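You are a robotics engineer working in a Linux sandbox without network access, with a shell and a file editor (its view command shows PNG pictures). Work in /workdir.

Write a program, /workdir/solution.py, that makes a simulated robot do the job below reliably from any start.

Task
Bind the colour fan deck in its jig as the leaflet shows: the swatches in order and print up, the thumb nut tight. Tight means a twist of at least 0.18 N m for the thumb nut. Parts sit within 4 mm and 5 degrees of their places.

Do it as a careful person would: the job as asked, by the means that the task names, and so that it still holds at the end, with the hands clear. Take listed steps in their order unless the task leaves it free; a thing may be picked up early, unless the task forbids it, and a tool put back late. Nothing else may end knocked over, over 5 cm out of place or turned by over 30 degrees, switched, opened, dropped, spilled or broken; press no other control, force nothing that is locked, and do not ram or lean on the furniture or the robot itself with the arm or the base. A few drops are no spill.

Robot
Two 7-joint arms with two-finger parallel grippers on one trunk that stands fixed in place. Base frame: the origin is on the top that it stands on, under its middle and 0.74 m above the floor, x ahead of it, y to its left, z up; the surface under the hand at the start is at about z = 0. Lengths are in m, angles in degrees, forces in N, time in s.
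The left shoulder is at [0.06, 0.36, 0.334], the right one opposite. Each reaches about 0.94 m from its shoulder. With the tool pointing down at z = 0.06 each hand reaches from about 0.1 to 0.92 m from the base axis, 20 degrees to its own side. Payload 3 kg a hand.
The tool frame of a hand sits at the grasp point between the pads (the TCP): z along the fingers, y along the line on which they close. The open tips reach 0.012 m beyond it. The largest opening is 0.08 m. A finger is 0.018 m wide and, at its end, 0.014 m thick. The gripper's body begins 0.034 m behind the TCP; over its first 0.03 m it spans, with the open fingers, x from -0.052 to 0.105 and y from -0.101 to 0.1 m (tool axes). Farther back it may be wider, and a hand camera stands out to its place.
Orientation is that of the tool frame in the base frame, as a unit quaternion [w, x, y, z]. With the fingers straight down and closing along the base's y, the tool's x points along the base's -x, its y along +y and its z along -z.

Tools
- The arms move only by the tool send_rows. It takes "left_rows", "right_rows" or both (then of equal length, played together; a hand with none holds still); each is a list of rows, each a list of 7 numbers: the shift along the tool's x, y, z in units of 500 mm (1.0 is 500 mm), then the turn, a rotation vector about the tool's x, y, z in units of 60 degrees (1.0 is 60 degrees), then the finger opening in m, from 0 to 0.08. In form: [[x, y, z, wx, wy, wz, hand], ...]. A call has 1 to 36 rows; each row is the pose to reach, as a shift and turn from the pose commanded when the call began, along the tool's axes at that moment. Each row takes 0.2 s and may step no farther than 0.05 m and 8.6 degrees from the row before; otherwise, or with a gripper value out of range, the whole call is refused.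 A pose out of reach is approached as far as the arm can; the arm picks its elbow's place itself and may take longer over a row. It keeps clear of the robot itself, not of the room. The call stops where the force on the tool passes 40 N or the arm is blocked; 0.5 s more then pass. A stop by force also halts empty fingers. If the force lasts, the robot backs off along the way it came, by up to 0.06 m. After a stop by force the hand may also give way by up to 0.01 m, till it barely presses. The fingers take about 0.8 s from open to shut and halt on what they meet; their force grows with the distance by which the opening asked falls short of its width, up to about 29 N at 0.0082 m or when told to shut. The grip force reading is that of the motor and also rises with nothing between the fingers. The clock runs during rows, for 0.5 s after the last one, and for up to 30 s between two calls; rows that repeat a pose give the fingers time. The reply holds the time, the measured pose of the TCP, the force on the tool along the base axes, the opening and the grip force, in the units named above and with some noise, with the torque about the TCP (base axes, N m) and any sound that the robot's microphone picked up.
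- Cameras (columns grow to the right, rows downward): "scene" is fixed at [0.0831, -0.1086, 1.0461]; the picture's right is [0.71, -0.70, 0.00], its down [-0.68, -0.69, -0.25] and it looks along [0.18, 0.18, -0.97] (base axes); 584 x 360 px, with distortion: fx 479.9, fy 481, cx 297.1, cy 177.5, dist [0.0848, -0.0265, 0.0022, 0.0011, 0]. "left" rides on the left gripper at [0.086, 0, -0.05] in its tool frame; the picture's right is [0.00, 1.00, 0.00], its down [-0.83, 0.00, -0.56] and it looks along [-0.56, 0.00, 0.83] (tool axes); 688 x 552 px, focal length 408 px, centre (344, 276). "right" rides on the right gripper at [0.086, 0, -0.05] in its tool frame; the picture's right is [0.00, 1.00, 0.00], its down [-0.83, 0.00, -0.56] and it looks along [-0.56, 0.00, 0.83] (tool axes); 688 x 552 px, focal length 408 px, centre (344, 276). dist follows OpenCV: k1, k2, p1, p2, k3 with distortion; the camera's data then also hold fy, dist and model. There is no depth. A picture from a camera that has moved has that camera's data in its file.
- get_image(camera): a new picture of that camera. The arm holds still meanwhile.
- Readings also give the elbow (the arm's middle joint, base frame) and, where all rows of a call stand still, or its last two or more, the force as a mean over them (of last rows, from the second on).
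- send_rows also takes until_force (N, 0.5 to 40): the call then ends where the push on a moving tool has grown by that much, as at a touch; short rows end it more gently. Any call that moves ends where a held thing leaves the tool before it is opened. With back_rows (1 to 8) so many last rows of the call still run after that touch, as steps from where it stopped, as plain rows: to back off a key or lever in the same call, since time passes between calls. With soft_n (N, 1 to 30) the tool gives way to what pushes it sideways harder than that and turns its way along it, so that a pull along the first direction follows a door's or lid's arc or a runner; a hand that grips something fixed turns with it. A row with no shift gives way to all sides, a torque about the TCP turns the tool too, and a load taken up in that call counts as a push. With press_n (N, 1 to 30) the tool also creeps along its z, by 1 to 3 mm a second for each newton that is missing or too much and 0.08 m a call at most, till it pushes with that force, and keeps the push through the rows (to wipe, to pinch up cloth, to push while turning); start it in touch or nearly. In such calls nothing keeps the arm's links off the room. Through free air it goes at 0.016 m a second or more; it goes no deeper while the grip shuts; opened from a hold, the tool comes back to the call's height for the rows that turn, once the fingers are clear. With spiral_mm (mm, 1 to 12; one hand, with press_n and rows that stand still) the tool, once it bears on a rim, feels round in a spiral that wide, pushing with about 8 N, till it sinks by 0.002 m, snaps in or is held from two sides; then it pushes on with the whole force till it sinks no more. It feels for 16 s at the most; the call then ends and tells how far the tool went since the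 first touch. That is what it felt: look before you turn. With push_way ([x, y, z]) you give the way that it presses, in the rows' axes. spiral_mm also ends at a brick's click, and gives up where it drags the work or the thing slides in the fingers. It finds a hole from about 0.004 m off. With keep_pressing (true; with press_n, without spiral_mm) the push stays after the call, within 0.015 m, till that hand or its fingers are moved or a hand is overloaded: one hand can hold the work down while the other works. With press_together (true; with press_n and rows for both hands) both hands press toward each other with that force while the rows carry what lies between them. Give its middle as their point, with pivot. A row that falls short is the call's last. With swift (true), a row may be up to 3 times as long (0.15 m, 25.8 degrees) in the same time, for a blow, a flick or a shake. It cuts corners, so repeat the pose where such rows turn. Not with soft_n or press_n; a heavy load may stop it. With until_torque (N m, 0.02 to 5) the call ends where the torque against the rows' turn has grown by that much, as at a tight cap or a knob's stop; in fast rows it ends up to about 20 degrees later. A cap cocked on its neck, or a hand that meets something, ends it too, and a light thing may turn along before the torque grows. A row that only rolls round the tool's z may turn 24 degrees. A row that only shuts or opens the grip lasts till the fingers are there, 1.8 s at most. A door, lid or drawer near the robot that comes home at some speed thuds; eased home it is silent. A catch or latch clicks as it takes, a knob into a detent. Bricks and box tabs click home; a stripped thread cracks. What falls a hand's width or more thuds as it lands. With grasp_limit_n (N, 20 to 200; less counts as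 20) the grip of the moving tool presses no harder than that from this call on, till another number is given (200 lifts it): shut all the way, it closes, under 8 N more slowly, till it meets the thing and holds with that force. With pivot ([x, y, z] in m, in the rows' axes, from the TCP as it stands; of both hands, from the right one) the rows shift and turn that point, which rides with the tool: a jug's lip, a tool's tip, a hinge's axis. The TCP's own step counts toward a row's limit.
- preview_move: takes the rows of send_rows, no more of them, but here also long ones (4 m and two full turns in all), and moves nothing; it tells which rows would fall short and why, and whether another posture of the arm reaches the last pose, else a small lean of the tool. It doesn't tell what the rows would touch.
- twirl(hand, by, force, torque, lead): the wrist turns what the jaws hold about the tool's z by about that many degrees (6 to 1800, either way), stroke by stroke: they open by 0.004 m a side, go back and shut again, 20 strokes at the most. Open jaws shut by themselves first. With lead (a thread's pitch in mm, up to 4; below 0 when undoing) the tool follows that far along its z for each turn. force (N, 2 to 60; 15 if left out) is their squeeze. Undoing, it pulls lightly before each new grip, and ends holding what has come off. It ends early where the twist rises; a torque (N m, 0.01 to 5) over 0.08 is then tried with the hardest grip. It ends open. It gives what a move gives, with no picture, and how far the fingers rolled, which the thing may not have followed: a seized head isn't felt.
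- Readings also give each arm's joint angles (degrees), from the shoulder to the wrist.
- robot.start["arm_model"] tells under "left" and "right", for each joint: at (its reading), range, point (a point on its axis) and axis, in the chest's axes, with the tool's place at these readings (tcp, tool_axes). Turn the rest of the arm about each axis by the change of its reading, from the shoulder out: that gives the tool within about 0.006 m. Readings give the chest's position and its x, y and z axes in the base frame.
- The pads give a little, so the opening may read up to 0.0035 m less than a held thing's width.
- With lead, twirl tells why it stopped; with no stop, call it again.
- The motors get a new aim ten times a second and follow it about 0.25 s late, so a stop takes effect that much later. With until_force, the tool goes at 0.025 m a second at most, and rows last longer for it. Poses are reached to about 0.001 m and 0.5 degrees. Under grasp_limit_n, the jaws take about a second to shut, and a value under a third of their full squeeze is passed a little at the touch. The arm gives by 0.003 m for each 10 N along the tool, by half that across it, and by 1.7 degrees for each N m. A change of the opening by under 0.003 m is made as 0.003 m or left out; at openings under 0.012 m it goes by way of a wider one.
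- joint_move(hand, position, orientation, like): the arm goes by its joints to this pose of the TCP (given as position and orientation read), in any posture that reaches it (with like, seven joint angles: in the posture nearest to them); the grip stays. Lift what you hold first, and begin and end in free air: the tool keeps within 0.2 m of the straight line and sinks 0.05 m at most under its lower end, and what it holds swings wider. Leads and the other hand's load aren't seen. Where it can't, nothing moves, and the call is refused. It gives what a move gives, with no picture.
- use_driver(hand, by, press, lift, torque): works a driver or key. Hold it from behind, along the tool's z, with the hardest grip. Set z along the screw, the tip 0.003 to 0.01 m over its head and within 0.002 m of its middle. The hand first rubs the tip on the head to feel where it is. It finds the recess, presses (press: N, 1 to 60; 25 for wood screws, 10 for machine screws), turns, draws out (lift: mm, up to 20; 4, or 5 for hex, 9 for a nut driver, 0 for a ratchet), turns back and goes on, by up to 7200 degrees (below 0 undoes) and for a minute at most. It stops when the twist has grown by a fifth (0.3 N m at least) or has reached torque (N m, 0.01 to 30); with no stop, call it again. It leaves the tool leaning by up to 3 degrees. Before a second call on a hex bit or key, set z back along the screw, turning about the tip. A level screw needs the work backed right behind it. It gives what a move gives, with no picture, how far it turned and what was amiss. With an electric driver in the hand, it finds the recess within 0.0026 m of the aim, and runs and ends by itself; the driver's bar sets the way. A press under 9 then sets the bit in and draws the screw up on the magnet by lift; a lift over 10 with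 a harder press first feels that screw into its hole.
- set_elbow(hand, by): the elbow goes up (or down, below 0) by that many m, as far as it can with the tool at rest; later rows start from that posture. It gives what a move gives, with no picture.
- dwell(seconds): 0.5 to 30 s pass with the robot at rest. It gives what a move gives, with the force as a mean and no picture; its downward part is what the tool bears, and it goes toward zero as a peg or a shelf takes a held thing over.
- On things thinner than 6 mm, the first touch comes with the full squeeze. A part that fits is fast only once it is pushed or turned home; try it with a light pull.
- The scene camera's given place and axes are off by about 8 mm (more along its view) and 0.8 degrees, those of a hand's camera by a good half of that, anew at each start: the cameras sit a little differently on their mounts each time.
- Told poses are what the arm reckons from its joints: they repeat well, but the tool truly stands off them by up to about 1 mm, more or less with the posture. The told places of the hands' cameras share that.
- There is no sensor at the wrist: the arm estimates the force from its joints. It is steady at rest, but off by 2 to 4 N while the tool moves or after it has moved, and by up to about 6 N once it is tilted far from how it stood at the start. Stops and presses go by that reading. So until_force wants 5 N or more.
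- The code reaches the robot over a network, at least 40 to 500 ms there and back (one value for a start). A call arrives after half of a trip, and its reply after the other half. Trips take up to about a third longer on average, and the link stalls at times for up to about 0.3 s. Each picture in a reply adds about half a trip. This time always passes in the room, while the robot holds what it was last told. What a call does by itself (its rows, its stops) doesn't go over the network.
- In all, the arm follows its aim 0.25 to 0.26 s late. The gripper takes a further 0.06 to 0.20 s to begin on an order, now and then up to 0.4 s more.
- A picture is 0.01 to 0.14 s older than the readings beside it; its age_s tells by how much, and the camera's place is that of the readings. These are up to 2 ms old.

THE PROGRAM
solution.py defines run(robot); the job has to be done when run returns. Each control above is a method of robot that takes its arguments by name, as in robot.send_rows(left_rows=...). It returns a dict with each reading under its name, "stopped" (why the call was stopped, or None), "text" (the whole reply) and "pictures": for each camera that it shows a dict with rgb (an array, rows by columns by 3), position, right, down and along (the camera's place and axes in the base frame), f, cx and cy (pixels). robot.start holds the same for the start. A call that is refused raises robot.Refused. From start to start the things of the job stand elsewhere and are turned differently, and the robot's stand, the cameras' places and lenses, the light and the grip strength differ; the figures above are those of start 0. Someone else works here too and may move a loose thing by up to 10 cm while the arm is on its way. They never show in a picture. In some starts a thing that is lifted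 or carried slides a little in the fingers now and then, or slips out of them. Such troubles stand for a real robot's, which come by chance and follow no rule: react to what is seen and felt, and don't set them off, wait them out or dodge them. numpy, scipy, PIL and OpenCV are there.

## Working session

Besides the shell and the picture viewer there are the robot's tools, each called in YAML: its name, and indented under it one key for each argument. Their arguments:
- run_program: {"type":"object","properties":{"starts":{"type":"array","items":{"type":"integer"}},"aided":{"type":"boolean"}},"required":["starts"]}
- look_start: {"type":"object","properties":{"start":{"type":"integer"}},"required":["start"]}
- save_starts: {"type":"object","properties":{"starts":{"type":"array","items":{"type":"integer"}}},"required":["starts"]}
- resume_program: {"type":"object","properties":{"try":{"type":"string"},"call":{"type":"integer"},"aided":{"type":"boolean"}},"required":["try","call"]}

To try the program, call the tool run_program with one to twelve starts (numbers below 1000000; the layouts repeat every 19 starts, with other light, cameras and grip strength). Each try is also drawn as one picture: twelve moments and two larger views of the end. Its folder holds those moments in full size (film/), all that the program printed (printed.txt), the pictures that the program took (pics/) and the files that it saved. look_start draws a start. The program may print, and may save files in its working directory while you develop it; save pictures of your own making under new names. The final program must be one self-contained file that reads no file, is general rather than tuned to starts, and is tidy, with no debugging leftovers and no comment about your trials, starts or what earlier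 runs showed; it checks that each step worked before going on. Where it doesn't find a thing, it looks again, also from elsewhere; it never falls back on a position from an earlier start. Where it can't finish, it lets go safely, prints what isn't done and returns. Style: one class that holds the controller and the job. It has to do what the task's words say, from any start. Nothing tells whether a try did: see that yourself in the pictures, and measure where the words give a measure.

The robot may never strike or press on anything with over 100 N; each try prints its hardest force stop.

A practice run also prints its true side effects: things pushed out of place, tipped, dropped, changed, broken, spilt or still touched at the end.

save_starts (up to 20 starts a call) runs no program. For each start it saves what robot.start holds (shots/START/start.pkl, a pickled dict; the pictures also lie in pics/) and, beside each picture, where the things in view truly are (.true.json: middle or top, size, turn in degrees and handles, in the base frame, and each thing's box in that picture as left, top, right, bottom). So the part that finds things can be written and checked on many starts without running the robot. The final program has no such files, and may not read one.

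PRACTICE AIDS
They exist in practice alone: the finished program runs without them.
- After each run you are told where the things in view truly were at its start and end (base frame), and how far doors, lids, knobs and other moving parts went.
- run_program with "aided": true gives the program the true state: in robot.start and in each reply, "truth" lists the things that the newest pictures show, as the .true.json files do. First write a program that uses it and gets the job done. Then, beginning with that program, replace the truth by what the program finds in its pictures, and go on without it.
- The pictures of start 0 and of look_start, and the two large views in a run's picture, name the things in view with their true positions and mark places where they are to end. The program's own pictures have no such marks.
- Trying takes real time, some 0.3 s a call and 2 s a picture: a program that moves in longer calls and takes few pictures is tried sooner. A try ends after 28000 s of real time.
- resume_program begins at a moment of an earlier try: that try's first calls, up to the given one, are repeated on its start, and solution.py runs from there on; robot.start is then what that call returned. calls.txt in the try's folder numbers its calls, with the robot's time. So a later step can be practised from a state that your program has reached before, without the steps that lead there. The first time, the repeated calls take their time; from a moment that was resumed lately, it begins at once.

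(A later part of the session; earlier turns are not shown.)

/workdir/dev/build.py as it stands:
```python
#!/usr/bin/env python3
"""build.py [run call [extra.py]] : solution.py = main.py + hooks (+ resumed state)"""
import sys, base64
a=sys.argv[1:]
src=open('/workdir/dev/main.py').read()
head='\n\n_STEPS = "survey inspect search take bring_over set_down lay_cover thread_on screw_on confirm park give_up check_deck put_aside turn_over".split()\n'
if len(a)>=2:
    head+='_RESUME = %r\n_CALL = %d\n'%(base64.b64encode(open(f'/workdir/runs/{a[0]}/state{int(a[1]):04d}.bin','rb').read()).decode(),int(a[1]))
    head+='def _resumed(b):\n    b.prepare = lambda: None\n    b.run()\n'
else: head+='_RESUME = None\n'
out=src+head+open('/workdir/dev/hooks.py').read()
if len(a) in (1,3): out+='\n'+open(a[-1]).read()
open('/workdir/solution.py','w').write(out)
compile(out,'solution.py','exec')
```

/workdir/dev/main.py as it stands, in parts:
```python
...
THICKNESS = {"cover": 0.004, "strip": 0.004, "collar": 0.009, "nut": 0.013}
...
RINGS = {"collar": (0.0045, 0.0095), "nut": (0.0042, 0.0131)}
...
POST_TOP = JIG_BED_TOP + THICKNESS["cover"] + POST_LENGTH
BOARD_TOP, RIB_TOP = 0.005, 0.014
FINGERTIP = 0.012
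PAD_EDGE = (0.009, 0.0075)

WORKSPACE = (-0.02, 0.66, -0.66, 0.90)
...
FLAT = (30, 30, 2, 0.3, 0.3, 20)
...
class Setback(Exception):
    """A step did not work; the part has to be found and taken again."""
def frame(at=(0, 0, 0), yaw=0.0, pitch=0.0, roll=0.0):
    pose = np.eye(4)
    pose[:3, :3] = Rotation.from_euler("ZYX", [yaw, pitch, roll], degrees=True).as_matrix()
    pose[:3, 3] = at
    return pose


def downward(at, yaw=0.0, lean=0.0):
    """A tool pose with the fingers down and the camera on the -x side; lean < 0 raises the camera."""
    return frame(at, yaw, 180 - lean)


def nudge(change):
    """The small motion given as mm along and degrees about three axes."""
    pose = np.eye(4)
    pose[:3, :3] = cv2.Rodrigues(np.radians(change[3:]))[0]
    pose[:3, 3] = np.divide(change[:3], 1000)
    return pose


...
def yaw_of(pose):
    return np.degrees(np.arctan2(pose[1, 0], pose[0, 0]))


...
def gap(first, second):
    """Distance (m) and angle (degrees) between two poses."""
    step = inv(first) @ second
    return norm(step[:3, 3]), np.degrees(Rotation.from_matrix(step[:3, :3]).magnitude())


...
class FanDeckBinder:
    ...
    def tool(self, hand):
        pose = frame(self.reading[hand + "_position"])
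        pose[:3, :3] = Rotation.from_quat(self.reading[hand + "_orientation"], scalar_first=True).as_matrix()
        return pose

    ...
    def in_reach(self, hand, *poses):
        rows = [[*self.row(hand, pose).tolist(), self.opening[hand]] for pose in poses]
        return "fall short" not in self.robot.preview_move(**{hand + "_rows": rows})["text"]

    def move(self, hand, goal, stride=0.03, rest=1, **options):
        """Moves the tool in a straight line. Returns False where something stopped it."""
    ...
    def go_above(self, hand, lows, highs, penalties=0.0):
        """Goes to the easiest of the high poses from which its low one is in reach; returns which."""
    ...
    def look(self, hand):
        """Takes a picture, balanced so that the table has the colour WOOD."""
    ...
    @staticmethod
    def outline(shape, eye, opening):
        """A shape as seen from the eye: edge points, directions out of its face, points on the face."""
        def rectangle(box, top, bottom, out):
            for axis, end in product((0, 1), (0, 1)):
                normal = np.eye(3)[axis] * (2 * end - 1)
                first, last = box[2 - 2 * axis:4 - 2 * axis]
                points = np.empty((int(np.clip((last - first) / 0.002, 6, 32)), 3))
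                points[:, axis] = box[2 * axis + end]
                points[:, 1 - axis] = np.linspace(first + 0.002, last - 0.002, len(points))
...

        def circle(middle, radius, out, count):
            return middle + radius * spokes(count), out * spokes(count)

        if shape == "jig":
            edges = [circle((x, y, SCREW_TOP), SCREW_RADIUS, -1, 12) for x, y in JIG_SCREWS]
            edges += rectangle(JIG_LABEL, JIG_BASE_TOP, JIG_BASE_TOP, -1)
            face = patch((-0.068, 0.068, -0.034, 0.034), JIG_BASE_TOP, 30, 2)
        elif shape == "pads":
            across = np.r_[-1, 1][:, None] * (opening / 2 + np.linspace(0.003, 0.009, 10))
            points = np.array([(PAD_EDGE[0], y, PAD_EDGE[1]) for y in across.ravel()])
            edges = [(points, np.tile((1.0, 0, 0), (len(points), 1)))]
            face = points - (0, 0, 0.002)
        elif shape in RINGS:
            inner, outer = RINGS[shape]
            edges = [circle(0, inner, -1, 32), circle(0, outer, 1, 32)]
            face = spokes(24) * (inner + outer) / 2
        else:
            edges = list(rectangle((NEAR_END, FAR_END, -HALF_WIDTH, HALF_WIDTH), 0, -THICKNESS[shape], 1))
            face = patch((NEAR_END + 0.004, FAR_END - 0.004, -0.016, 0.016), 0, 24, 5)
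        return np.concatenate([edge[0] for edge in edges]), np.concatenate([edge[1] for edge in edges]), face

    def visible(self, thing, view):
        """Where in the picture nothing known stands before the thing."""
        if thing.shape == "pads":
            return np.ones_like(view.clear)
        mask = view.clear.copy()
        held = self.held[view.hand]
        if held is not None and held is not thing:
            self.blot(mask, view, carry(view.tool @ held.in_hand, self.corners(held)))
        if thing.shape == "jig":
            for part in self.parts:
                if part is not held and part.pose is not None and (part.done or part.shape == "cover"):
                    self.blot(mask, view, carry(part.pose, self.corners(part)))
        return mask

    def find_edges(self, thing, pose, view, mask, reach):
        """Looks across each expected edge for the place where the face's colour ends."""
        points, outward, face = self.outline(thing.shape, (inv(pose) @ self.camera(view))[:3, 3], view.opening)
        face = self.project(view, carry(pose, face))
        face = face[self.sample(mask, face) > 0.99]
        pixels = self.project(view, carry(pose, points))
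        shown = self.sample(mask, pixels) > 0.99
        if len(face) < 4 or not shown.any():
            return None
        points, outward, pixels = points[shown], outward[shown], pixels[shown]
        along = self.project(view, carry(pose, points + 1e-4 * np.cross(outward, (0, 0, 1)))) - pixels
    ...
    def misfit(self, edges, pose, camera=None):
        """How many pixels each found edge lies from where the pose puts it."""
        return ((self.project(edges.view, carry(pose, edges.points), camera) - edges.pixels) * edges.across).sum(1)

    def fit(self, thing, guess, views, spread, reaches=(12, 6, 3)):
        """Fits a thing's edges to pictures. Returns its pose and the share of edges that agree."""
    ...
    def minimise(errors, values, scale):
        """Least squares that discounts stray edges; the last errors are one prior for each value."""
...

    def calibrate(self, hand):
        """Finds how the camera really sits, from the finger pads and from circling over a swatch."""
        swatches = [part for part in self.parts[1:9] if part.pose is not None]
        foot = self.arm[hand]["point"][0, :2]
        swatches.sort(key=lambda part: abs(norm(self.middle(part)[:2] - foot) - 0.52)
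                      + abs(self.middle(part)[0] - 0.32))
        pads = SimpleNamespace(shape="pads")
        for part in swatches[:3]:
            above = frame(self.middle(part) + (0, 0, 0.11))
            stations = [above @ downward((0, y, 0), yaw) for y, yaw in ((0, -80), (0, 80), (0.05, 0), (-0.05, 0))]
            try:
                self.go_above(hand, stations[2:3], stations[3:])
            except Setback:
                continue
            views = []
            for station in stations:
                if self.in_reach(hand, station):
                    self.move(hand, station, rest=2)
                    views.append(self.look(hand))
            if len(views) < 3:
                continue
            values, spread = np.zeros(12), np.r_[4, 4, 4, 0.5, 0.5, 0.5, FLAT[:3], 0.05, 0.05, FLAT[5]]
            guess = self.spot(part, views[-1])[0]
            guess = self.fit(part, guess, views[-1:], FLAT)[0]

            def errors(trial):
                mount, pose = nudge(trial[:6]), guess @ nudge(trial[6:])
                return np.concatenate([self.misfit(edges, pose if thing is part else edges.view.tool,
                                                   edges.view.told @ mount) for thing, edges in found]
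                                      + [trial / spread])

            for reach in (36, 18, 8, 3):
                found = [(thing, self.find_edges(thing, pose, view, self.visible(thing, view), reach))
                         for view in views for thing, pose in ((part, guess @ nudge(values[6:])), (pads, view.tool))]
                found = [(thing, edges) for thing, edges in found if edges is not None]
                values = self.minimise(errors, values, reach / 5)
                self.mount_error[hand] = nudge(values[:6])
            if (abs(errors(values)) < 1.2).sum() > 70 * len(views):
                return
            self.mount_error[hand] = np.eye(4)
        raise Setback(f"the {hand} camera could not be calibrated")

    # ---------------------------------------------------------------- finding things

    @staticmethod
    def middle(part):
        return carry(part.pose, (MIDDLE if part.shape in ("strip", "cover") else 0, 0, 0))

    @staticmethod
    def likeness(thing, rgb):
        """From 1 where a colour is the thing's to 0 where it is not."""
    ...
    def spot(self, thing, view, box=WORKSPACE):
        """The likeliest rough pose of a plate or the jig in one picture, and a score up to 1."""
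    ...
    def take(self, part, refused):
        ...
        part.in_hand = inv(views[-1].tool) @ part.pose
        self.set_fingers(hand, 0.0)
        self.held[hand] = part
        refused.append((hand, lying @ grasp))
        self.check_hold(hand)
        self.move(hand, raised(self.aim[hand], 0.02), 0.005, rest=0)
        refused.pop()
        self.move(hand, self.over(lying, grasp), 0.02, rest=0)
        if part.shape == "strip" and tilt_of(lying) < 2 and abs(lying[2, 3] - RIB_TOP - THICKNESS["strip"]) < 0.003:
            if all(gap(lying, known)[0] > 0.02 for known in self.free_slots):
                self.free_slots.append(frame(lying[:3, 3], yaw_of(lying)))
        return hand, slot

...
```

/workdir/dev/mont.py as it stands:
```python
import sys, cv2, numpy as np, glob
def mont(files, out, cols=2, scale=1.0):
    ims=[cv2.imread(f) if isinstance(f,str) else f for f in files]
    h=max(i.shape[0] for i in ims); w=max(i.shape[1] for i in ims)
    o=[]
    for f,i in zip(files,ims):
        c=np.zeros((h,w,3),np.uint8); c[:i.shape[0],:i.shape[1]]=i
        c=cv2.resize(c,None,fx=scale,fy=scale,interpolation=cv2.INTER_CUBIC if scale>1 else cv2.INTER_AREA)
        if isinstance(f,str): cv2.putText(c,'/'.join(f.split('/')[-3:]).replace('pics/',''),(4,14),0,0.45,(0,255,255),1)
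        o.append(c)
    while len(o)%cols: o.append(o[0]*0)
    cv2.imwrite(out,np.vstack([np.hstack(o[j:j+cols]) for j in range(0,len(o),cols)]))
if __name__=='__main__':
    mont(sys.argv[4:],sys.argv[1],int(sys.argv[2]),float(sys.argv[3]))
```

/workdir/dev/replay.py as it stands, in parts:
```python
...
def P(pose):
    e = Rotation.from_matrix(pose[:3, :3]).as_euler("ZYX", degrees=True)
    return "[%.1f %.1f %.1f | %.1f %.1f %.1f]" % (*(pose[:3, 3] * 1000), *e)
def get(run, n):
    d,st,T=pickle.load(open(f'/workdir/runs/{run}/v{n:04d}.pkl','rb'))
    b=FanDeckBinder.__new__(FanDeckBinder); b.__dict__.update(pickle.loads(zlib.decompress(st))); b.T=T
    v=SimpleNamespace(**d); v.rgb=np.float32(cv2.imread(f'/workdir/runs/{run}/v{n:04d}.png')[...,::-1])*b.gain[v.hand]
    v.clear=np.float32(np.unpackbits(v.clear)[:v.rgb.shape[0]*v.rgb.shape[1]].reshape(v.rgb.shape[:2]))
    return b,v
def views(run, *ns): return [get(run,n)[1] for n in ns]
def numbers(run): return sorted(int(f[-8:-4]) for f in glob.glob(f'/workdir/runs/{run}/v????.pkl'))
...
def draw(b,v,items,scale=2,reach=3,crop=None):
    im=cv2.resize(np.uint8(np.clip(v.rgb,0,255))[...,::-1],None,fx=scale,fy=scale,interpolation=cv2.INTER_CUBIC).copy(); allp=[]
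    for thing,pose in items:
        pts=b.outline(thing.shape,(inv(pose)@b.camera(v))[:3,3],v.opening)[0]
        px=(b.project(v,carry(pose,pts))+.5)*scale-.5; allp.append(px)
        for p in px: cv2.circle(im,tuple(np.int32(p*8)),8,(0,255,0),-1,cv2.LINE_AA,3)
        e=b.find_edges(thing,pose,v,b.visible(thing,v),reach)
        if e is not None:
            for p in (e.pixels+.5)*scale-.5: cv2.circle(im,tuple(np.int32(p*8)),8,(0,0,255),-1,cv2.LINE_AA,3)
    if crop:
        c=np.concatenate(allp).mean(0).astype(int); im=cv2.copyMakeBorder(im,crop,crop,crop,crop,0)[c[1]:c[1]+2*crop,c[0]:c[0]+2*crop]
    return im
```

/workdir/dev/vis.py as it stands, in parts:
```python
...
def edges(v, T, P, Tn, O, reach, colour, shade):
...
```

run_program:
  starts: [0,19]
  aided: true

```text
start 0: the program ran to its end; ended at 178 s after 127 calls; force stops 0; side effects: none; picture: runs/010_start0/film.png
truly, at the start (base frame, m): back cover middle [0.391, 0.036, 0.044], turned -124.0 degrees; purple swatch middle [0.363, 0.155, 0.016], turned -89.0 degrees; blue swatch middle [0.297, -0.227, 0.016], turned -84.0 degrees; teal swatch middle [0.202, 0.227, 0.016], turned 91.0 degrees; green swatch middle [0.456, -0.209, 0.016], turned -84.0 degrees; yellow swatch middle [0.205, 0.077, 0.016], turned -89.0 degrees; orange swatch middle [0.362, 0.23, 0.016], turned -89.0 degrees; red swatch middle [0.305, -0.301, 0.016], turned 96.0 degrees; pink swatch middle [0.203, 0.152, 0.016], turned -89.0 degrees; front cover middle [0.448, -0.135, 0.016], turned -84.0 degrees; spacer collar middle [0.332, 0.31, 0.005], turned -29.0 degrees; thumb nut middle [0.464, -0.284, 0.012], turned 96.0 degrees; leaflet middle [0.638, -0.011, 0.133], turned -91.0 degrees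; ribbed drying board middle [0.283, 0.153, 0.007], turned -89.0 degrees; ribbed drying board middle [0.376, -0.218, 0.007], turned -84.0 degrees
truly, at the end (base frame, m): back cover middle [0.391, 0.036, 0.044], turned -124.0 degrees; blue swatch middle [0.297, -0.227, 0.016], turned -84.0 degrees; teal swatch middle [0.202, 0.227, 0.016], turned 91.0 degrees; green swatch middle [0.456, -0.209, 0.016], turned -84.0 degrees; yellow swatch middle [0.205, 0.077, 0.016], turned -89.0 degrees; red swatch middle [0.305, -0.301, 0.016], turned 96.0 degrees; pink swatch middle [0.204, 0.152, 0.016], turned -89.0 degrees; front cover middle [0.448, -0.135, 0.016], turned -84.0 degrees; thumb nut middle [0.464, -0.284, 0.012], turned 96.0 degrees; ribbed drying board middle [0.376, -0.218, 0.007], turned -84.0 degrees; green tester pot middle [0.322, -0.391, 0.026], turned -105.0 degrees; orange tester pot middle [0.404, -0.391, 0.026], turned -120.0 degrees; teal tester pot middle [0.24, -0.391, 0.026], turned -50.0 degrees; red tester pot middle [0.322, -0.473, 0.026], turned -65.0 degrees; pink tester pot middle [0.404, -0.473, 0.026], turned -60.0 degrees; sign arch middle [0.479, -0.47, 0.048], turned -90.0 degrees

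start 19: the program ran to its end; ended at 211 s after 128 calls; force stops 0; side effects: none; picture: runs/010_start19/film.png
truly, at the start (base frame, m): back cover middle [0.391, 0.036, 0.044], turned -124.0 degrees; purple swatch middle [0.363, 0.155, 0.016], turned -89.0 degrees; blue swatch middle [0.297, -0.227, 0.016], turned -84.0 degrees; teal swatch middle [0.202, 0.227, 0.016], turned 91.0 degrees; green swatch middle [0.456, -0.209, 0.016], turned -84.0 degrees; yellow swatch middle [0.205, 0.077, 0.016], turned -89.0 degrees; orange swatch middle [0.362, 0.23, 0.016], turned -89.0 degrees; red swatch middle [0.305, -0.301, 0.016], turned 96.0 degrees; pink swatch middle [0.203, 0.152, 0.016], turned -89.0 degrees; front cover middle [0.448, -0.135, 0.016], turned -84.0 degrees; spacer collar middle [0.332, 0.31, 0.005], turned -29.0 degrees; thumb nut middle [0.464, -0.284, 0.012], turned 96.0 degrees; leaflet middle [0.638, -0.011, 0.133], turned -91.0 degrees; ribbed drying board middle [0.376, -0.218, 0.007], turned -84.0 degrees; sign arch middle [0.479, -0.47, 0.048], turned -90.0 degrees; orange tester pot middle [0.404, -0.391, 0.026], turned -120.0 degrees
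truly, at the end (base frame, m): back cover middle [0.391, 0.036, 0.044], turned -124.0 degrees; purple swatch middle [0.364, 0.155, 0.016], turned -89.0 degrees; blue swatch middle [0.297, -0.227, 0.016], turned -84.0 degrees; green swatch middle [0.456, -0.209, 0.016], turned -84.0 degrees; yellow swatch middle [0.205, 0.077, 0.016], turned -89.0 degrees; orange swatch middle [0.362, 0.23, 0.016], turned -89.0 degrees; red swatch middle [0.305, -0.301, 0.016], turned 96.0 degrees; pink swatch middle [0.204, 0.152, 0.016], turned -89.0 degrees; front cover middle [0.448, -0.135, 0.016], turned -84.0 degrees; spacer collar middle [0.332, 0.31, 0.005], turned -29.0 degrees; thumb nut middle [0.464, -0.284, 0.012], turned 96.0 degrees; ribbed drying board middle [0.376, -0.218, 0.007], turned -84.0 degrees; sign arch middle [0.479, -0.47, 0.048], turned -90.0 degrees; arch holder middle [0.495, -0.47, 0.011], turned -90.0 degrees; leaflet middle [0.638, -0.011, 0.133], turned -91.0 degrees; ribbed drying board middle [0.284, 0.153, 0.007], turned -89.0 degrees
```

```bash
cd /workdir; for s in 0 19; do grep -E "calibrated|END" runs/010_start$s/log.txt; grep -E "TOUCH" runs/010_start$s/log.txt | sed 's/tip above fitted top//; s/\[.*, //; s/\]//' | awk '{k=$2$3; if(k!=p){printf "\n%s: ",k; p=k}; printf "%s/%s/%s  ",$5,$8,$9}'; echo; done
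```

```text
  calibrated left [-0.5 -1.5 -2.3 | -0.7 0.2 -0.6]
  calibrated right [2.1 -1.6 -2.7 | 0.1 -0.2 -0.5]
END calls 127 clock 178.2 real 134 cpu 19

right2: 4.2/24.3/0.3  3.1/23.2/0.7  1.8/21.9/0.4  0.9/21.0/1.3  -0.0/20.1/1.3  -1.1/19.0/1.7  -2.0/18.1/1.7  -2.0/18.1/4.0  -2.0/18.1/7.0  -2.0/18.1/10.3  
right6: 4.0/24.5/-0.2  2.9/23.4/-0.1  1.8/22.3/1.2  0.7/21.2/1.0  -0.1/20.4/0.5  -1.0/19.5/0.5  -1.9/18.6/1.1  -1.9/18.6/3.3  -1.9/18.6/5.5  -2.0/18.5/7.3  
left6: 3.5/24.4/0.7  3.1/24.0/0.1  2.2/23.1/-0.4  1.0/21.9/1.1  0.1/21.0/0.5  -0.8/20.1/1.9  -1.9/19.0/1.8  -2.8/18.1/1.6  -2.8/18.1/4.2  -2.8/18.1/7.2  
left2: 4.3/24.7/2.1  3.1/23.5/2.3  2.1/22.5/1.2  1.2/21.6/2.4  0.1/20.5/2.6  -1.0/19.4/2.4  -2.1/18.3/2.8  -2.4/18.0/4.6  -2.4/18.0/7.7  
  calibrated left [3.6 2.4 1.8 | -0.2 -0.3 -0.5]
  calibrated right [4.0 0.8 1.0 | 0.3 0.0 -0.7]
END calls 128 clock 211.0 real 143 cpu 20

right2: 3.7/23.6/0.1  3.0/22.9/0.3  1.7/21.6/0.6  0.9/20.8/0.5  -0.3/19.6/0.7  -1.4/18.5/0.5  -1.9/18.0/2.4  -1.9/18.0/3.8  -1.9/18.0/6.9  -1.9/18.0/10.2  
right6: 4.4/24.2/-0.4  3.4/23.2/0.1  2.4/22.2/0.2  1.3/21.1/0.1  0.4/20.2/0.2  -1.0/18.8/0.2  -1.6/18.2/1.2  -1.7/18.1/3.0  -1.7/18.1/5.2  -1.7/18.1/7.0  
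left6: 4.5/30.8/2.0  3.3/29.6/0.8  2.2/28.5/1.5  1.2/27.5/2.0  0.4/26.7/2.5  -0.9/25.4/3.0  -1.7/24.6/2.9  -2.8/23.5/2.4  -3.8/22.5/1.5  -5.0/21.3/1.6  
left2: 4.4/29.8/1.1  3.5/28.9/1.5  2.7/28.1/3.6  1.7/27.1/2.4  0.7/26.1/1.6  -0.2/25.2/-0.2  -1.2/24.2/0.4  -2.4/23.0/1.0  -3.5/21.9/1.6  -4.6/20.8/1.7  
```

```bash
cd /workdir/dev; grep -E "look|calib" ../runs/010_start19/log.txt | head -18 | tr '\n' ' '; cat > t.py <<'EOF'
from replay import *
run='010_start19'
N=numbers(run)
b,_=get(run,N[14])
ims=[]
V=views(run,*N[6:10]); part=min(b.parts[1:9],key=lambda p:norm(b.middle(p)[:2]-V[0].tool[:2,3]))
pose,share=b.fit(part,part.pose,V,FLAT); print(P(pose),share,b.T[part.name]['centre'],b.middle(SimpleNamespace(pose=pose,shape='strip')))
for v in V:
    e=b.find_edges(part,pose,v,b.visible(part,v),3); m=b.misfit(e,pose); print(len(m),m.mean(),m.std())
    e=b.find_edges(SimpleNamespace(shape='pads'),v.tool,v,np.ones_like(v.clear),3); print('pads',b.misfit(e,v.tool).round(1))
    ims.append(draw(b,v,[(part,pose),(SimpleNamespace(shape='pads'),v.tool)],1))
mont(ims[1:3],'/tmp/a.png',2,1)
EOF
python3 t.py
```

```text
   #5 look right    #8 look right    #11 look right    #15 look left    #18 look left    #21 look left    #28 look left    #31 look left    #34 look left    #37 look left   calibrated left [3.6 2.4 1.8 | -0.2 -0.3 -0.5]    #45 look right    #48 look right    #51 look right    #54 look right   calibrated right [4.0 0.8 1.0 | 0.3 0.0 -0.7]    #58 look right    #60 look right [249.1 -230.9 25.7 | 6.2 -0.2 0.3] 0.9495192307692307 [0.297, -0.227, 0.016] [ 0.296 -0.226  0.026]
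104 0.32154957070284024 0.5553318973616088
pads []
104 0.21284431594204675 0.40033438137597294
pads []
104 0.2009724220370142 0.4531409816644454
pads [-1.7 -1.  -0.9  0.1 -0.   0.1  0.1  0.1  0.   0.  -0.   0.1 -0. ]
104 0.2159080402276351 0.548369118220403
pads [-0.2 -0.7 -2.9 -0.2  0.4  0.8  1.7  2.6]
```

View /tmp/a.png

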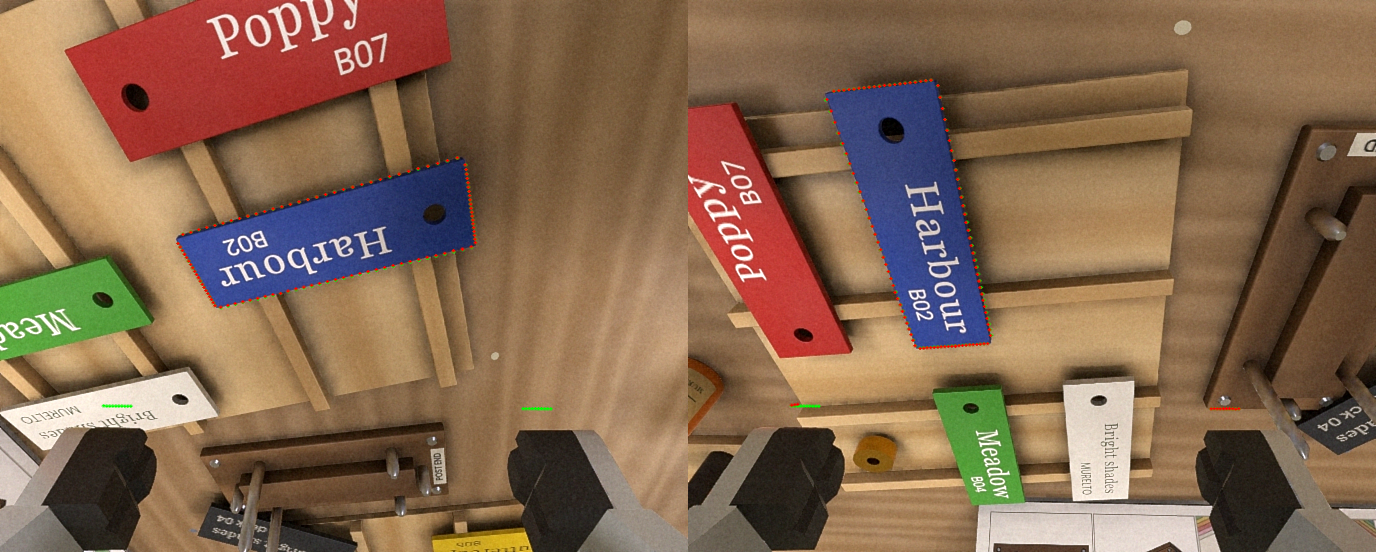

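```bash
cd /workdir/dev; python3 - <<'EOF'
s=open('main.py').read()
a=s.index('        elif shape == "pads":'); b=s.index("        elif shape in RINGS:\n            inner")
s=s[:a]+s[b:]
s=s.replace('''        if thing.shape == "pads":
            return np.ones_like(view.clear)
''','').replace("PAD_EDGE = (0.009, 0.0075)\n","").replace("def outline(shape, eye, opening)","def outline(shape, eye)").replace("[:3, 3], view.opening)","[:3, 3])")
s=s.replace("BOARD_TOP, RIB_TOP = 0.005, 0.014","BOARD_TOP, RIB_TOP, SWATCH_TOP = 0.005, 0.014, 0.018").replace('abs(lying[2, 3] - RIB_TOP - THICKNESS["strip"])','abs(lying[2, 3] - SWATCH_TOP)')
a=s.index("    def calibrate(self"); b=s.index("    # ---------------------------------------------------------------- finding things")
s=s[:a]+'''    def calibrate(self, hand):
        """Finds how the camera really sits on the hand, by circling over a swatch on its ribs."""
        swatches = [part for part in self.parts[1:9] if part.pose is not None]
        foot = self.arm[hand]["point"][0, :2]
        swatches.sort(key=lambda part: abs(norm(self.middle(part)[:2] - foot) - 0.52)
                      + abs(self.middle(part)[0] - 0.32))
        for part in swatches[:4]:
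            stations = [downward(self.middle(part) + (0, y, z), yaw) for y, z, yaw in
                        ((0, 0.2, 0), (0, 0.095, -80), (0.05, 0.095, 0), (-0.05, 0.095, 0), (0, 0.095, 80))]
            try:
                self.go_above(hand, stations[2:3], stations[:1])
            except Setback:
                continue
            views = []
            for station in stations:
                if self.in_reach(hand, station):
                    self.move(hand, station, rest=2)
                    views.append(self.look(hand))
            if len(views) >= 4 and self.fit_mount(part, views):
                return
            self.mount_error[hand] = np.eye(4)
        raise Setback(f"the {hand} camera could not be calibrated")

    def fit_mount(self, part, views):
        """Fits the camera's seat and a level swatch together. Returns whether the pictures agree."""
        guess = self.fit(part, self.spot(part, views[0])[0], views[:1], FLAT)[0]
        guess = frame((*guess[:2, 3], SWATCH_TOP), yaw_of(guess))
        values, spread = np.zeros(12), (4, 4, 4, 0.5, 0.5, 0.5, 30, 30, 0.05, 0.02, 0.02, 20)

        def errors(trial):
            mount, pose = nudge(trial[:6]), guess @ nudge(trial[6:])
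            return np.concatenate([self.misfit(edges, pose, edges.view.told @ mount) for edges in found]
                                  + [trial / spread])

        for reach in (36, 18, 8, 3):
            found = [self.find_edges(part, guess @ nudge(values[6:]), view, view.clear, reach) for view in views]
            found = [edges for edges in found if edges is not None]
            values = self.minimise(errors, values, reach / 5)
            self.mount_error[views[0].hand] = nudge(values[:6])
        return (abs(errors(values)) < 1.2).sum() > 78 * len(views)

'''+s[b:]
open('main.py','w').write(s)
s=open('replay.py').read().replace(",v.opening)[0]",")[0]"); open('replay.py','w').write(s)
EOF
./build.py
```

```text
(no output)
```

run_program:
  starts: [0]
  aided: true

```text
start 0: the program ran to its end; ended at 462 s after 341 calls; force stops 0; side effects: fan rest b is still touched; picture: runs/011_start0/film.png
truly, at the start (base frame, m): back cover middle [0.391, 0.036, 0.044], turned -124.0 degrees; purple swatch middle [0.363, 0.155, 0.016], turned -89.0 degrees; blue swatch middle [0.297, -0.227, 0.016], turned -84.0 degrees; teal swatch middle [0.202, 0.227, 0.016], turned 91.0 degrees; green swatch middle [0.456, -0.209, 0.016], turned -84.0 degrees; yellow swatch middle [0.205, 0.077, 0.016], turned -89.0 degrees; orange swatch middle [0.362, 0.23, 0.016], turned -89.0 degrees; red swatch middle [0.305, -0.301, 0.016], turned 96.0 degrees; pink swatch middle [0.203, 0.152, 0.016], turned -89.0 degrees; front cover middle [0.448, -0.135, 0.016], turned -84.0 degrees; spacer collar middle [0.332, 0.31, 0.005], turned -29.0 degrees; thumb nut middle [0.464, -0.284, 0.012], turned 96.0 degrees; leaflet middle [0.638, -0.011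, 0.133], turned -91.0 degrees; ribbed drying board middle [0.283, 0.153, 0.007], turned -89.0 degrees; ribbed drying board middle [0.376, -0.218, 0.007], turned -84.0 degrees
truly, at the end (base frame, m): back cover middle [0.334, -0.029, 0.049], turned -90.0 degrees; purple swatch middle [0.334, -0.029, 0.024], turned -90.0 degrees; blue swatch middle [0.306, -0.084, 0.007], turned 97.0 degrees; teal swatch middle [0.202, 0.227, 0.016], turned 91.0 degrees; green swatch middle [0.456, -0.21, 0.016], turned -84.0 degrees; yellow swatch middle [0.205, 0.077, 0.016], turned -89.0 degrees; orange swatch middle [0.362, 0.23, 0.016], turned -89.0 degrees; red swatch middle [0.305, -0.302, 0.016], turned 96.0 degrees; pink swatch middle [0.203, 0.152, 0.016], turned -89.0 degrees; spacer collar middle [0.332, 0.31, 0.005], turned -29.0 degrees; thumb nut middle [0.464, -0.284, 0.011], turned 96.0 degrees; ribbed drying board middle [0.376, -0.219, 0.007], turned -84.0 degrees; ribbed drying board middle [0.283, 0.153, 0.007], turned -89.0 degrees; green tester pot middle [0.322, -0.391, 0.026], turned -105.0 degrees; orange tester pot middle [0.404, -0.391, 0.026], turned -120.0 degrees; teal tester pot middle [0.24, -0.391, 0.026], turned -50.0 degrees
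purple swatch: the purple swatch is not between the fingers
blue swatch: the blue swatch does not lie in its place
blue swatch: the blue swatch is no longer where it was
blue swatch: the blue swatch is not between the fingers
blue swatch: something is in the way beside the blue swatch
blue swatch: something is in the way beside the blue swatch
blue swatch: something is in the way beside the blue swatch
blue swatch: something is in the way beside the blue swatch
blue swatch: something is in the way beside the blue swatch
Stopped: the blue swatch could not be fitted. Not done: blue swatch, teal swatch, green swatch, yellow swatch, orange swatch, red swatch, pink swatch, front cover, spacer collar, thumb nut
```

```bash
cd /workdir; cat > dev/l.sh <<'EOF'
#!/bin/bash
# l.sh run from to : log between call numbers, shortened
awk -v a=$2 -v b=$3 '/^   #/{n=substr($1,2)+0} n>=a && n<=b' /workdir/runs/$1/log.txt | grep -v -E "^ - park|look (left|right)$" | sed -E "s/'until_force': /uf/; s/send_ //; s/ +/ /g; s/STOP stopped in row/STOP/; s/the force on the tool changed.*/FORCE/; s/ swatch//; s/vs truth/T/" | cut -c1-${4:-170}
EOF
chmod +x dev/l.sh; grep -E "calibrated|==|END|SETBACK" runs/011_start0/log.txt | head -8; dev/l.sh 011_start0 68 150
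```

```text
  calibrated left [-1.4 -3.5 -0.4 | -0.8 0.5 -0.8]
  calibrated right [2.0 -2.5 -0.8 | -0.0 -0.2 -0.3]
== install back cover call 58 clock 71.2 real 61 cpu 19
== install purple swatch call 95 clock 125.2 real 96 cpu 21
SETBACK in take the purple swatch is not between the fingers
== install blue swatch call 143 clock 183.9 real 146 cpu 22
SETBACK in confirm the blue swatch does not lie in its place
SETBACK in take the blue swatch is no longer where it was
 fit back cover v[68] [352.6 64.9 22.2 | -33.4 4.8 7.4] share 0.94 moved 2.3 mm 1.5 deg T [ 1.1 3.2 -27.7]
 #69 96s r {uf8} at [352.3 57.2 101.6] F [-0.2, 0.9, 0.9] op 0.0295 g 0 
 fit back cover v[70] [352.7 64.9 21.3 | -33.4 4.3 7.3] share 0.88 moved 1.0 mm 0.5 deg T [ 1.2 3.1 -28.2]
 fit back cover v[68, 70] [352.5 64.9 21.6 | -33.4 4.4 7.4] share 0.91 moved 0.6 mm 0.4 deg T [ 1.1 3.2 -28. ]
 #71 97s r at [352.3 57.5 95.7] F [0.3, 0.7, 1.0] op 0.0295 g 0 
 #72 99s r {uf8} at [352. 57.9 71.2] F [-1.0, 1.4, -0.7] op 0.0295 g 0 
 fit back cover v[73] [353.2 64.7 21.0 | -33.4 4.1 7.5] share 0.83 moved 1.0 mm 0.4 deg T [ 1.8 2.9 -28.4]
 fit back cover v[68, 70, 73] [352.4 64.9 22.0 | -33.3 4.5 7.6] share 0.87 moved 0.4 mm 0.3 deg T [ 1. 3.2 -27.7]
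 #74 101s r at [351.9 57.9 71.1] F [-1.0, 1.4, -0.6] op 0.0067 g 30 
 #75 103s r at [352.5 57.4 90.9] F [-0.8, -0.6, -0.7] op 0.0067 g 29 
 #76 104s r at [352. 57. 170.] F [0.0, 0.3, 0.1] op 0.0067 g 29 
 - bring_over right call 76
 #77 105s joint r at [287.9 -30.7 161.7] F [-0.6, 0.2, 0.2] op 0.0067 g 29 
 #79 106s r at [288.1 -30.4 161.6] F [-0.6, 0.1, -0.1] op 0.0067 g 29 
 - lay_cover right call 79
 fit back cover v[80] [287.9 -30.6 109.2 | -0.5 -0.2 -0.2] share 0.91 moved 2.2 mm 0.4 deg T [ 0.4 0. -29.6]
 in hand [0.5 -0.1 52.0 | -179.8 0.0 179.7]
 fit jig v[80] [333.6 -30.1 5.4 | 0.0 0.0 0.0] share 0.80 moved 2.6 mm 0.0 deg 
 #81 108s r at [286.6 -30.2 138.1] F [0.7, 0.6, 0.3] op 0.0067 g 29 
 fit back cover v[82] [286.4 -30.1 85.9 | 0.1 -0.3 -0.4] share 0.93 moved 0.1 mm 0.3 deg T [ 1. -0.1 -29.8]
 in hand [0.6 -0.0 51.9 | -179.8 0.2 179.5]
 fit jig v[82] [334.0 -30.0 3.9 | 0.0 0.0 0.0] share 0.80 moved 1.5 mm 0.0 deg 
 #83 109s r at [287. -30.7 132.8] F [1.0, -0.8, -0.2] op 0.0067 g 29 
 #84 113s r {uf7} at [286.7 -30.2 98.2] F [0.9, 0.1, 0.0] op 0.0067 g 29 
 fit back cover v[85] [285.5 -30.0 47.0 | 0.1 1.8 -1.1] share 0.71 moved 0.8 mm 2.1 deg T [ -0.1 0. -29.5]
 fit back cover v[85] [285.6 -30.0 46.7 | 1.6 7.3 -2.6] share 0.58 moved 0.5 mm 7.9 deg T [ -0.5 1.2 -34.3]
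 in hand [1.0 0.0 51.2 | -179.9 -1.6 178.5]
 fit jig v[85] [334.2 -30.3 2.1 | 0.0 0.0 0.0] share 0.82 moved 1.9 mm 0.0 deg 
 #86 115s r at [286.1 -31.5 93.3] F [0.0, 0.2, 0.4] op 0.0067 g 29 
 fit back cover v[87] [288.3 -30.1 42.7 | 0.2 0.8 1.5] share 0.65 moved 1.7 mm 1.5 deg T [ 2.8 1. -30. ]
 fit back cover v[87] [288.9 -30.1 42.3 | 0.1 -1.1 1.5] share 0.67 moved 2.2 mm 1.7 deg T [ 3.5 1. -28.8]
 in hand [-1.2 -0.1 51.3 | -179.9 -0.5 179.8]
 fit jig v[87] [334.7 -30.2 1.0 | 0.0 -0.0 0.0] share 0.93 moved 1.2 mm 0.0 deg 
 #88 116s r at [285.9 -30.8 88.5] F [0.1, -0.2, 0.4] op 0.0067 g 29 
 #89 119s r {uf7} at [286.5 -29.9 74.2] F [0.0, -0.6, 0.9] op 0.0067 g 30 STOP 10 (right hand): FORCE
 #90 120s r at [286.5 -29.9 74.2] F [-0.5, -0.2, 0.5] op 0.0197 g 0 
 - confirm right back cover call 90
 #91 122s r at [285.8 -30. 135.1] F [0.3, -0.1, 0.5] op 0.0197 g 0 
 #93 124s joint r at [355.4 -23.7 140.9] F [0.8, 0.0, 0.0] op 0.0197 g 0 
 #94 125s r at [355.3 -23.6 140.8] F [1.0, 0.0, -0.1] op 0.0799 g 0 
 fit jig v[92, 95] [335.0 -30.3 0.7 | 0.0 -0.0 0.0] share 0.84 moved 0.4 mm 0.0 deg 
 fit back cover v[92, 95] [287.1 -30.1 24.7 | 0.2 1.5 -0.4] share 0.87 moved 2.1 mm 1.6 deg T [ 0.6 -0.9 -27.5]
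== install purple call 95 clock 125.2 real 96 cpu 21
 - take purple call 95
 grasp right [38.0 0.0 5.0 | 180.0 0.0 180.0] slot None
 #96 127s joint r at [354.5 155.8 116.9] F [-0.3, -0.5, -0.6] op 0.0799 g 0 
 #98 129s r at [354.5 155.5 116.8] F [-0.3, -0.4, -0.8] op 0.0489 g 0 
 fit purple v[99] [316.3 153.7 18.6 | 1.0 0.2 0.2] share 1.00 moved 1.4 mm 0.3 deg T [ 0.7 -0.4 0.4]
 #100 133s r {uf8} at [354.4 154.5 43.5] F [0.4, -0.5, -0.8] op 0.0489 g 0 
 fit purple v[101] [316.3 153.6 17.9 | 1.0 -0.2 -0.1] share 1.00 moved 0.7 mm 0.6 deg T [ 0.8 -0.5 0.1]
 fit purple v[99, 101] [316.3 153.7 17.9 | 1.0 -0.2 -0.2] share 1.00 moved 0.7 mm 0.6 deg T [ 0.8 -0.5 0.1]
 #102 134s r at [354.1 154.3 37.1] F [0.8, 1.3, 0.8] op 0.0489 g 0 
 #103 135s r {uf8} at [354.1 154.3 22.9] F [0.1, 0.8, 0.7] op 0.0489 g 0 
 fit purple v[104] [316.2 153.8 17.9 | 1.0 -0.2 -0.1] share 1.00 moved 0.2 mm 0.1 deg T [ 0.7 -0.4 0.2]
 fit purple v[99, 101, 104] [316.3 153.7 17.9 | 1.0 -0.2 -0.1] share 1.00 moved 0.1 mm 0.1 deg T [ 0.8 -0.5 0.1]
 #105 137s r at [354.1 154.3 23. ] F [0.4, 0.9, 0.7] op 0.0392 g 29 
 #106 138s r at [354.5 154.4 43.5] F [0.0, 0.7, 0.7] op 0.0392 g 29 
 #107 140s r at [354.2 154. 117.4] F [0.3, 0.5, -0.7] op 0.0000 g 23 STOP 4 (right hand): the held thing left the tool; the commanded pose is now the measured one 
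SETBACK in take the purple is not between the fingers
 - search purple call 107
 #108 142s joint r at [369.8 158.9 300.7] F [0.0, -0.6, 2.5] op 0.0000 g 23 
 #109 144s r at [369.3 159.1 300.8] F [0.6, 0.1, 2.9] op 0.0799 g 0 
 fit purple v[110] [316.6 153.0 19.5 | 1.4 -0.0 -0.0] share 1.00 moved 1.5 mm 1.4 deg T [0.1 0.1 1.5]
 - inspect purple call 110
 #111 146s joint r at [355.7 160.3 173.6] F [-0.3, -0.4, 1.2] op 0.0799 g 0 
 #112 147s r at [355.3 160.5 173.2] F [-0.5, -0.7, 0.8] op 0.0799 g 0 
 #114 150s joint r at [355.5 147.6 173.5] F [-0.2, 0.2, 0.8] op 0.0799 g 0 
 #115 151s r at [355.6 147.6 173.5] F [-0.1, 0.1, 0.5] op 0.0799 g 0 
 fit purple v[113, 116] [316.5 152.5 18.0 | 1.4 -0.1 0.4] share 1.00 moved 2.5 mm 1.5 deg T [ 0. -0.3 0.1]
 - take purple call 116
 grasp right [47.0 0.0 5.0 | 180.0 0.0 180.0] slot None
 #117 153s joint r at [364. 153.7 117.3] F [-0.1, -0.6, -0.1] op 0.0799 g 0 
 #119 154s r at [364. 153.7 117.3] F [-0.3, -0.4, -0.2] op 0.0490 g 0 
 fit purple v[120] [316.3 152.6 18.6 | 1.4 0.2 0.3] share 1.00 moved 0.6 mm 0.3 deg T [-0.2 -0.3 0.4]
 #121 158s r {uf8} at [363.3 153.7 43.5] F [0.6, -0.7, 0.4] op 0.0490 g 0 
 fit purple v[122] [316.4 152.6 17.8 | 1.4 -0.2 0.0] share 1.00 moved 0.8 mm 0.5 deg T [-0.1 -0.2 -0. ]
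 fit purple v[120, 122] [316.4 152.6 17.8 | 1.4 -0.2 0.1] share 1.00 moved 0.8 mm 0.4 deg T [-0.1 -0.3 -0. ]
 #123 159s r at [363.2 153.5 37.1] F [0.0, -1.0, 0.0] op 0.0490 g 0 
 #124 161s r {uf8} at [363.3 153.6 22.5] F [-0.5, 0.1, -0.7] op 0.0490 g 0 
 fit purple v[125] [316.5 152.7 17.6 | 1.5 -0.3 -0.1] share 1.00 moved 0.3 mm 0.2 deg T [-0. -0.1 -0.2]
 fit purple v[120, 122, 125] [316.4 152.6 17.7 | 1.4 -0.3 0.1] share 1.00 moved 0.2 mm 0.1 deg T [-0.1 -0.2 -0.1]
 #126 163s r at [363.3 153.6 22.6] F [-0.5, 0.5, -0.5] op 0.0392 g 29 
 #127 164s r at [363.3 153.8 42.3] F [0.9, -1.0, -1.0] op 0.0392 g 29 
 #128 165s r at [363.1 153. 116.9] F [-0.1, 0.4, 0.6] op 0.0392 g 29 
 - bring_over right call 128
 #129 167s joint r at [334.2 -30.3 116.6] F [1.2, -0.5, -0.1] op 0.0392 g 28 
 #131 168s r at [334.3 -30.3 116.6] F [1.2, -0.8, -0.1] op 0.0392 g 29 
 - thread_on right call 131
 fit purple v[132] [287.6 -30.2 111.7 | -0.0 0.5 -0.9] share 1.00 moved 0.3 mm 1.1 deg T [ 0.1 -0.3 -0.7]
 in hand [47.1 -0.0 4.7 | 179.9 -0.4 179.1]
 fit jig v[132] [335.1 -30.2 0.5 | 0.0 -0.0 0.0] share 1.00 moved 0.3 mm 0.0 deg 
 #133 170s r at [334.6 -30.2 95.8] F [-0.2, 0.8, -0.1] op 0.0392 g 29 
 fit purple v[134] [287.7 -30.0 90.4 | -0.0 -0.1 -0.2] share 0.97 moved 0.0 mm 0.0 deg T [ 0.2 -0. -0.5]
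 in hand [47.1 -0.0 4.7 | 179.9 -0.4 179.2]
 fit jig v[134] [335.0 -30.2 0.2 | 0.0 -0.0 0.0] share 1.00 moved 0.3 mm 0.0 deg 
 #135 171s r at [334.9 -30.2 91.3] F [-0.3, 0.8, 0.2] op 0.0392 g 29 
 #136 172s r at [334.1 -29.3 91. ] F [-0.1, -0.1, 0.7] op 0.0392 g 30 
 #137 173s r at [334.1 -29.3 91. ] F [0.1, 0.2, 0.6] op 0.0392 g 29 
 #138 174s r at [334. -31.1 91.1] F [0.3, -0.3, 0.8] op 0.0392 g 29 
 #139 177s r {uf6} at [334.3 -30.7 80.8] F [-0.9, 0.2, -0.5] op 0.0392 g 29 
 #140 180s r {uf8} at [333.7 -31. 35.5] F [-0.1, 0.9, -0.5] op 0.0389 g 30 
 #141 182s r at [333.7 -31. 35.5] F [-0.2, 0.2, -0.3] op 0.0519 g 0 
 - confirm right purple call 141
 #142 184s r at [333.9 -30.7 135.5] F [0.2, -0.1, 1.1] op 0.0519 g 0 
 fit jig v[143] [335.0 -30.2 0.3 | 0.2 -0.0 0.0] share 0.77 moved 0.2 mm 0.2 deg 
 fit purple v[143] [286.3 -30.8 28.0 | -0.1 0.7 -0.6] share 0.93 moved 2.0 mm 1.0 deg T [-0.3 0.1 1.4]
== install blue call 143 clock 183.9 real 146 cpu 22
 - take blue call 143
 grasp left [38.0 0.0 5.0 | 180.0 0.0 180.0] slot None
 #144 186s joint r at [473.7 -11. 498.4] F [-0.8, 0.0, 0.6] op 0.0519 g 0 
 #145 188s joint r at [ 338.3 -199.1 835. ] F [0.5, 1.3, 0.1] op 0.0519 g 0 
 #146 192s joint l at [ 287.3 -228.3 116.8] F [0.6, -0.7, 0.4] op 0.0799 g 0 
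 #148 193s l at [ 287.4 -228.2 116.9] F [0.2, -0.7, 0.4] op 0.0490 g 0 
 fit blue v[149] [248.3 -231.8 18.1 | 6.3 0.1 0.1] share 1.00 moved 2.5 mm 0.2 deg T [-1.5 0.4 0.1]
 #150 197s l {uf8} at [ 285.5 -227.7 42.8] F [0.1, 0.2, 1.3] op 0.0490 g 0 
```

```bash
cd /workdir; dev/l.sh 011_start0 154 215 | grep -v "joint" | head -75
```

```text
 fit blue v[154] [248.3 -231.8 17.8 | 6.3 -0.1 0.1] share 0.99 moved 0.2 mm 0.3 deg T [-1.4 0.4 -0.1]
 fit blue v[149, 151, 154] [248.3 -231.8 17.8 | 6.4 -0.2 0.2] share 0.98 moved 0.1 mm 0.2 deg T [-1.5 0.5 0. ]
 #155 201s l at [ 286. -227.8 22.9] F [-1.2, -2.2, 1.9] op 0.0392 g 29 
 #156 203s l at [ 285.4 -227.4 43.4] F [0.6, 0.5, -2.1] op 0.0392 g 29 
 #157 204s l at [ 286. -227.1 117.5] F [-0.4, -0.2, -1.0] op 0.0392 g 29 
 - bring_over left call 157
 #161 209s l at [325.9 -30.5 116.6] F [-0.2, -1.4, -0.1] op 0.0392 g 29 
 - thread_on left call 161
 fit blue v[162] [287.9 -30.7 111.7 | 0.0 -0.0 -0.2] share 1.00 moved 0.2 mm 0.3 deg T [-1.6 0.4 -0.3]
 in hand [38.0 0.2 4.7 | 180.0 -0.4 179.6]
 fit jig v[162] [335.1 -31.1 6.4 | 0.0 0.0 0.0] share 0.14 moved 0.8 mm 0.0 deg 
 #163 210s l at [325.7 -30.8 101.8] F [-0.5, 2.4, 0.8] op 0.0392 g 29 
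 fit blue v[164] [288.1 -30.7 96.8 | 0.0 -0.0 -0.2] share 1.00 moved 0.0 mm 0.0 deg T [-1.4 0.3 -0.2]
 in hand [38.0 0.2 4.7 | 180.0 -0.3 179.6]
 fit jig v[164] [336.2 -31.2 7.0 | 0.0 0.0 0.0] share 0.15 moved 0.6 mm 0.0 deg 
 #165 212s l at [325.7 -31. 97.7] F [-0.3, 1.7, 1.5] op 0.0392 g 28 
 #166 214s l {uf6} at [325.8 -30.7 87.6] F [-0.9, 0.9, 2.6] op 0.0392 g 29 
 #167 216s l {uf8} at [325.2 -30.8 79.5] F [-2.3, 0.7, 1.5] op 0.0392 g 29 STOP 4 (left hand): FORCE
 #168 218s l at [325.2 -30.8 79.5] F [-2.2, 0.0, 0.9] op 0.0522 g 0 
 - confirm left blue call 168
 #169 219s l at [325.5 -30.4 135.7] F [0.4, -0.3, -3.0] op 0.0522 g 0 
 fit jig v[170] [334.8 -30.9 6.9 | 0.1 0.0 0.0] share 0.17 moved 0.9 mm 0.1 deg 
 fit blue v[170] [288.5 -31.6 35.7 | 0.7 0.9 -0.1] share 0.15 moved 1.6 mm 1.1 deg T [ 4.9 -1.1 -25. ]
SETBACK in confirm the blue does not lie in its place
 - search blue call 170
 #172 222s l at [342.7 -36. 301. ] F [-0.1, -0.5, -2.5] op 0.0799 g 0 
 fit blue v[173] [284.1 -41.4 18.7 | 4.6 -0.1 -0.0] share 0.59 moved 1.5 mm 0.4 deg T [ 0.4 -7.6 -41.2]
 - inspect blue call 173
 #175 225s l at [337.4 -54. 172.7] F [-0.5, 1.6, 0.0] op 0.0799 g 0 
 #178 229s l at [323.7 -42.8 173.5] F [-1.5, 0.4, 0.2] op 0.0799 g 0 
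 fit blue v[176, 179] [292.7 -15.1 38.9 | -3.7 11.9 -7.5] share 0.27 moved 22.4 mm 15.7 deg T [ 7.7 11.7 -30.8]
 fit blue v[176, 179] [288.2 -25.0 67.0 | -1.3 19.3 -19.1] share 0.51 moved 52.4 mm 38.7 deg T [ 1.3 3.4 -8.5]
 fit blue v[176, 179] [296.1 -17.4 22.3 | -5.0 6.5 -43.3] share 0.39 moved 11.5 mm 32.6 deg T [ 11.8 7.1 -42.5]
 fit blue v[176, 179] [288.9 -14.7 40.5 | -3.9 12.4 -7.5] share 0.29 moved 15.6 mm 10.6 deg T [ 3.7 11.9 -29.7]
 fit blue v[176, 179] [288.7 -14.8 39.8 | -3.9 11.6 -7.5] share 0.29 moved 33.0 mm 25.5 deg T [ 3.7 11.9 -29.7]
 - take blue call 179
 grasp right [47.0 0.0 5.0 | 180.0 0.0 180.0] slot None
 #184 240s r at [334.1 -24.8 137.3] F [0.1, 0.0, 1.0] op 0.0489 g 0 
 fit blue v[185] [287.6 -29.7 76.5 | -0.1 21.7 -20.7] share 0.97 moved 10.6 mm 3.3 deg T [ 0.1 -0.5 -0.8]
SETBACK in take the blue is no longer where it was
 - search blue call 185
 #188 247s l at [340.4 -30.8 301.3] F [-0.8, -0.3, -0.4] op 0.0799 g 0 
 fit blue v[189] [284.3 -42.2 19.5 | 7.9 -0.0 -0.0] share 0.55 moved 2.6 mm 2.9 deg T [ 0.4 -5.7 -40.5]
 - inspect blue call 189
 #191 250s l at [338. -51.8 174.1] F [-1.1, 1.0, 0.3] op 0.0799 g 0 
 #194 254s l at [323.8 -40.8 174.9] F [-0.6, 0.6, -0.3] op 0.0799 g 0 
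 fit blue v[192, 195] [291.8 -14.8 41.5 | -4.3 14.0 -9.7] share 0.28 moved 24.6 mm 18.3 deg T [ 6.2 11.4 -29.9]
 fit blue v[192, 195] [288.1 -24.6 66.4 | -1.3 19.2 -19.2] share 0.50 moved 51.5 mm 38.7 deg T [ 1.3 3.8 -9. ]
 fit blue v[192, 195] [294.6 -20.7 31.0 | -5.2 6.3 -45.1] share 0.42 moved 18.2 mm 34.2 deg T [ 10.3 3.7 -33.6]
 fit blue v[192, 195] [289.1 -14.3 42.4 | -5.1 12.7 -11.5] share 0.30 moved 16.7 mm 13.5 deg T [ 3.8 11.3 -28. ]
 fit blue v[192, 195] [288.1 -24.5 66.4 | -1.3 19.1 -19.3] share 0.49 moved 60.8 mm 37.7 deg T [ 1.3 3.8 -9. ]
 - survey call 195
 #199 263s r at [297.5 -50.3 369.8] F [0.2, 0.9, 0.9] op 0.0799 g 0 
 #202 266s r at [ 457.9 -329.7 369.4] F [0.8, 2.8, 0.4] op 0.0799 g 0 
 #205 269s r at [477.4 -69.3 370.1] F [0.4, -0.1, -0.3] op 0.0799 g 0 
 #210 277s l at [299. 210.4 370.5] F [-2.5, 1.3, -0.3] op 0.0799 g 0 
 #213 279s l at [478.5 190.6 370.2] F [-4.1, 3.7, -0.1] op 0.0799 g 0 
```

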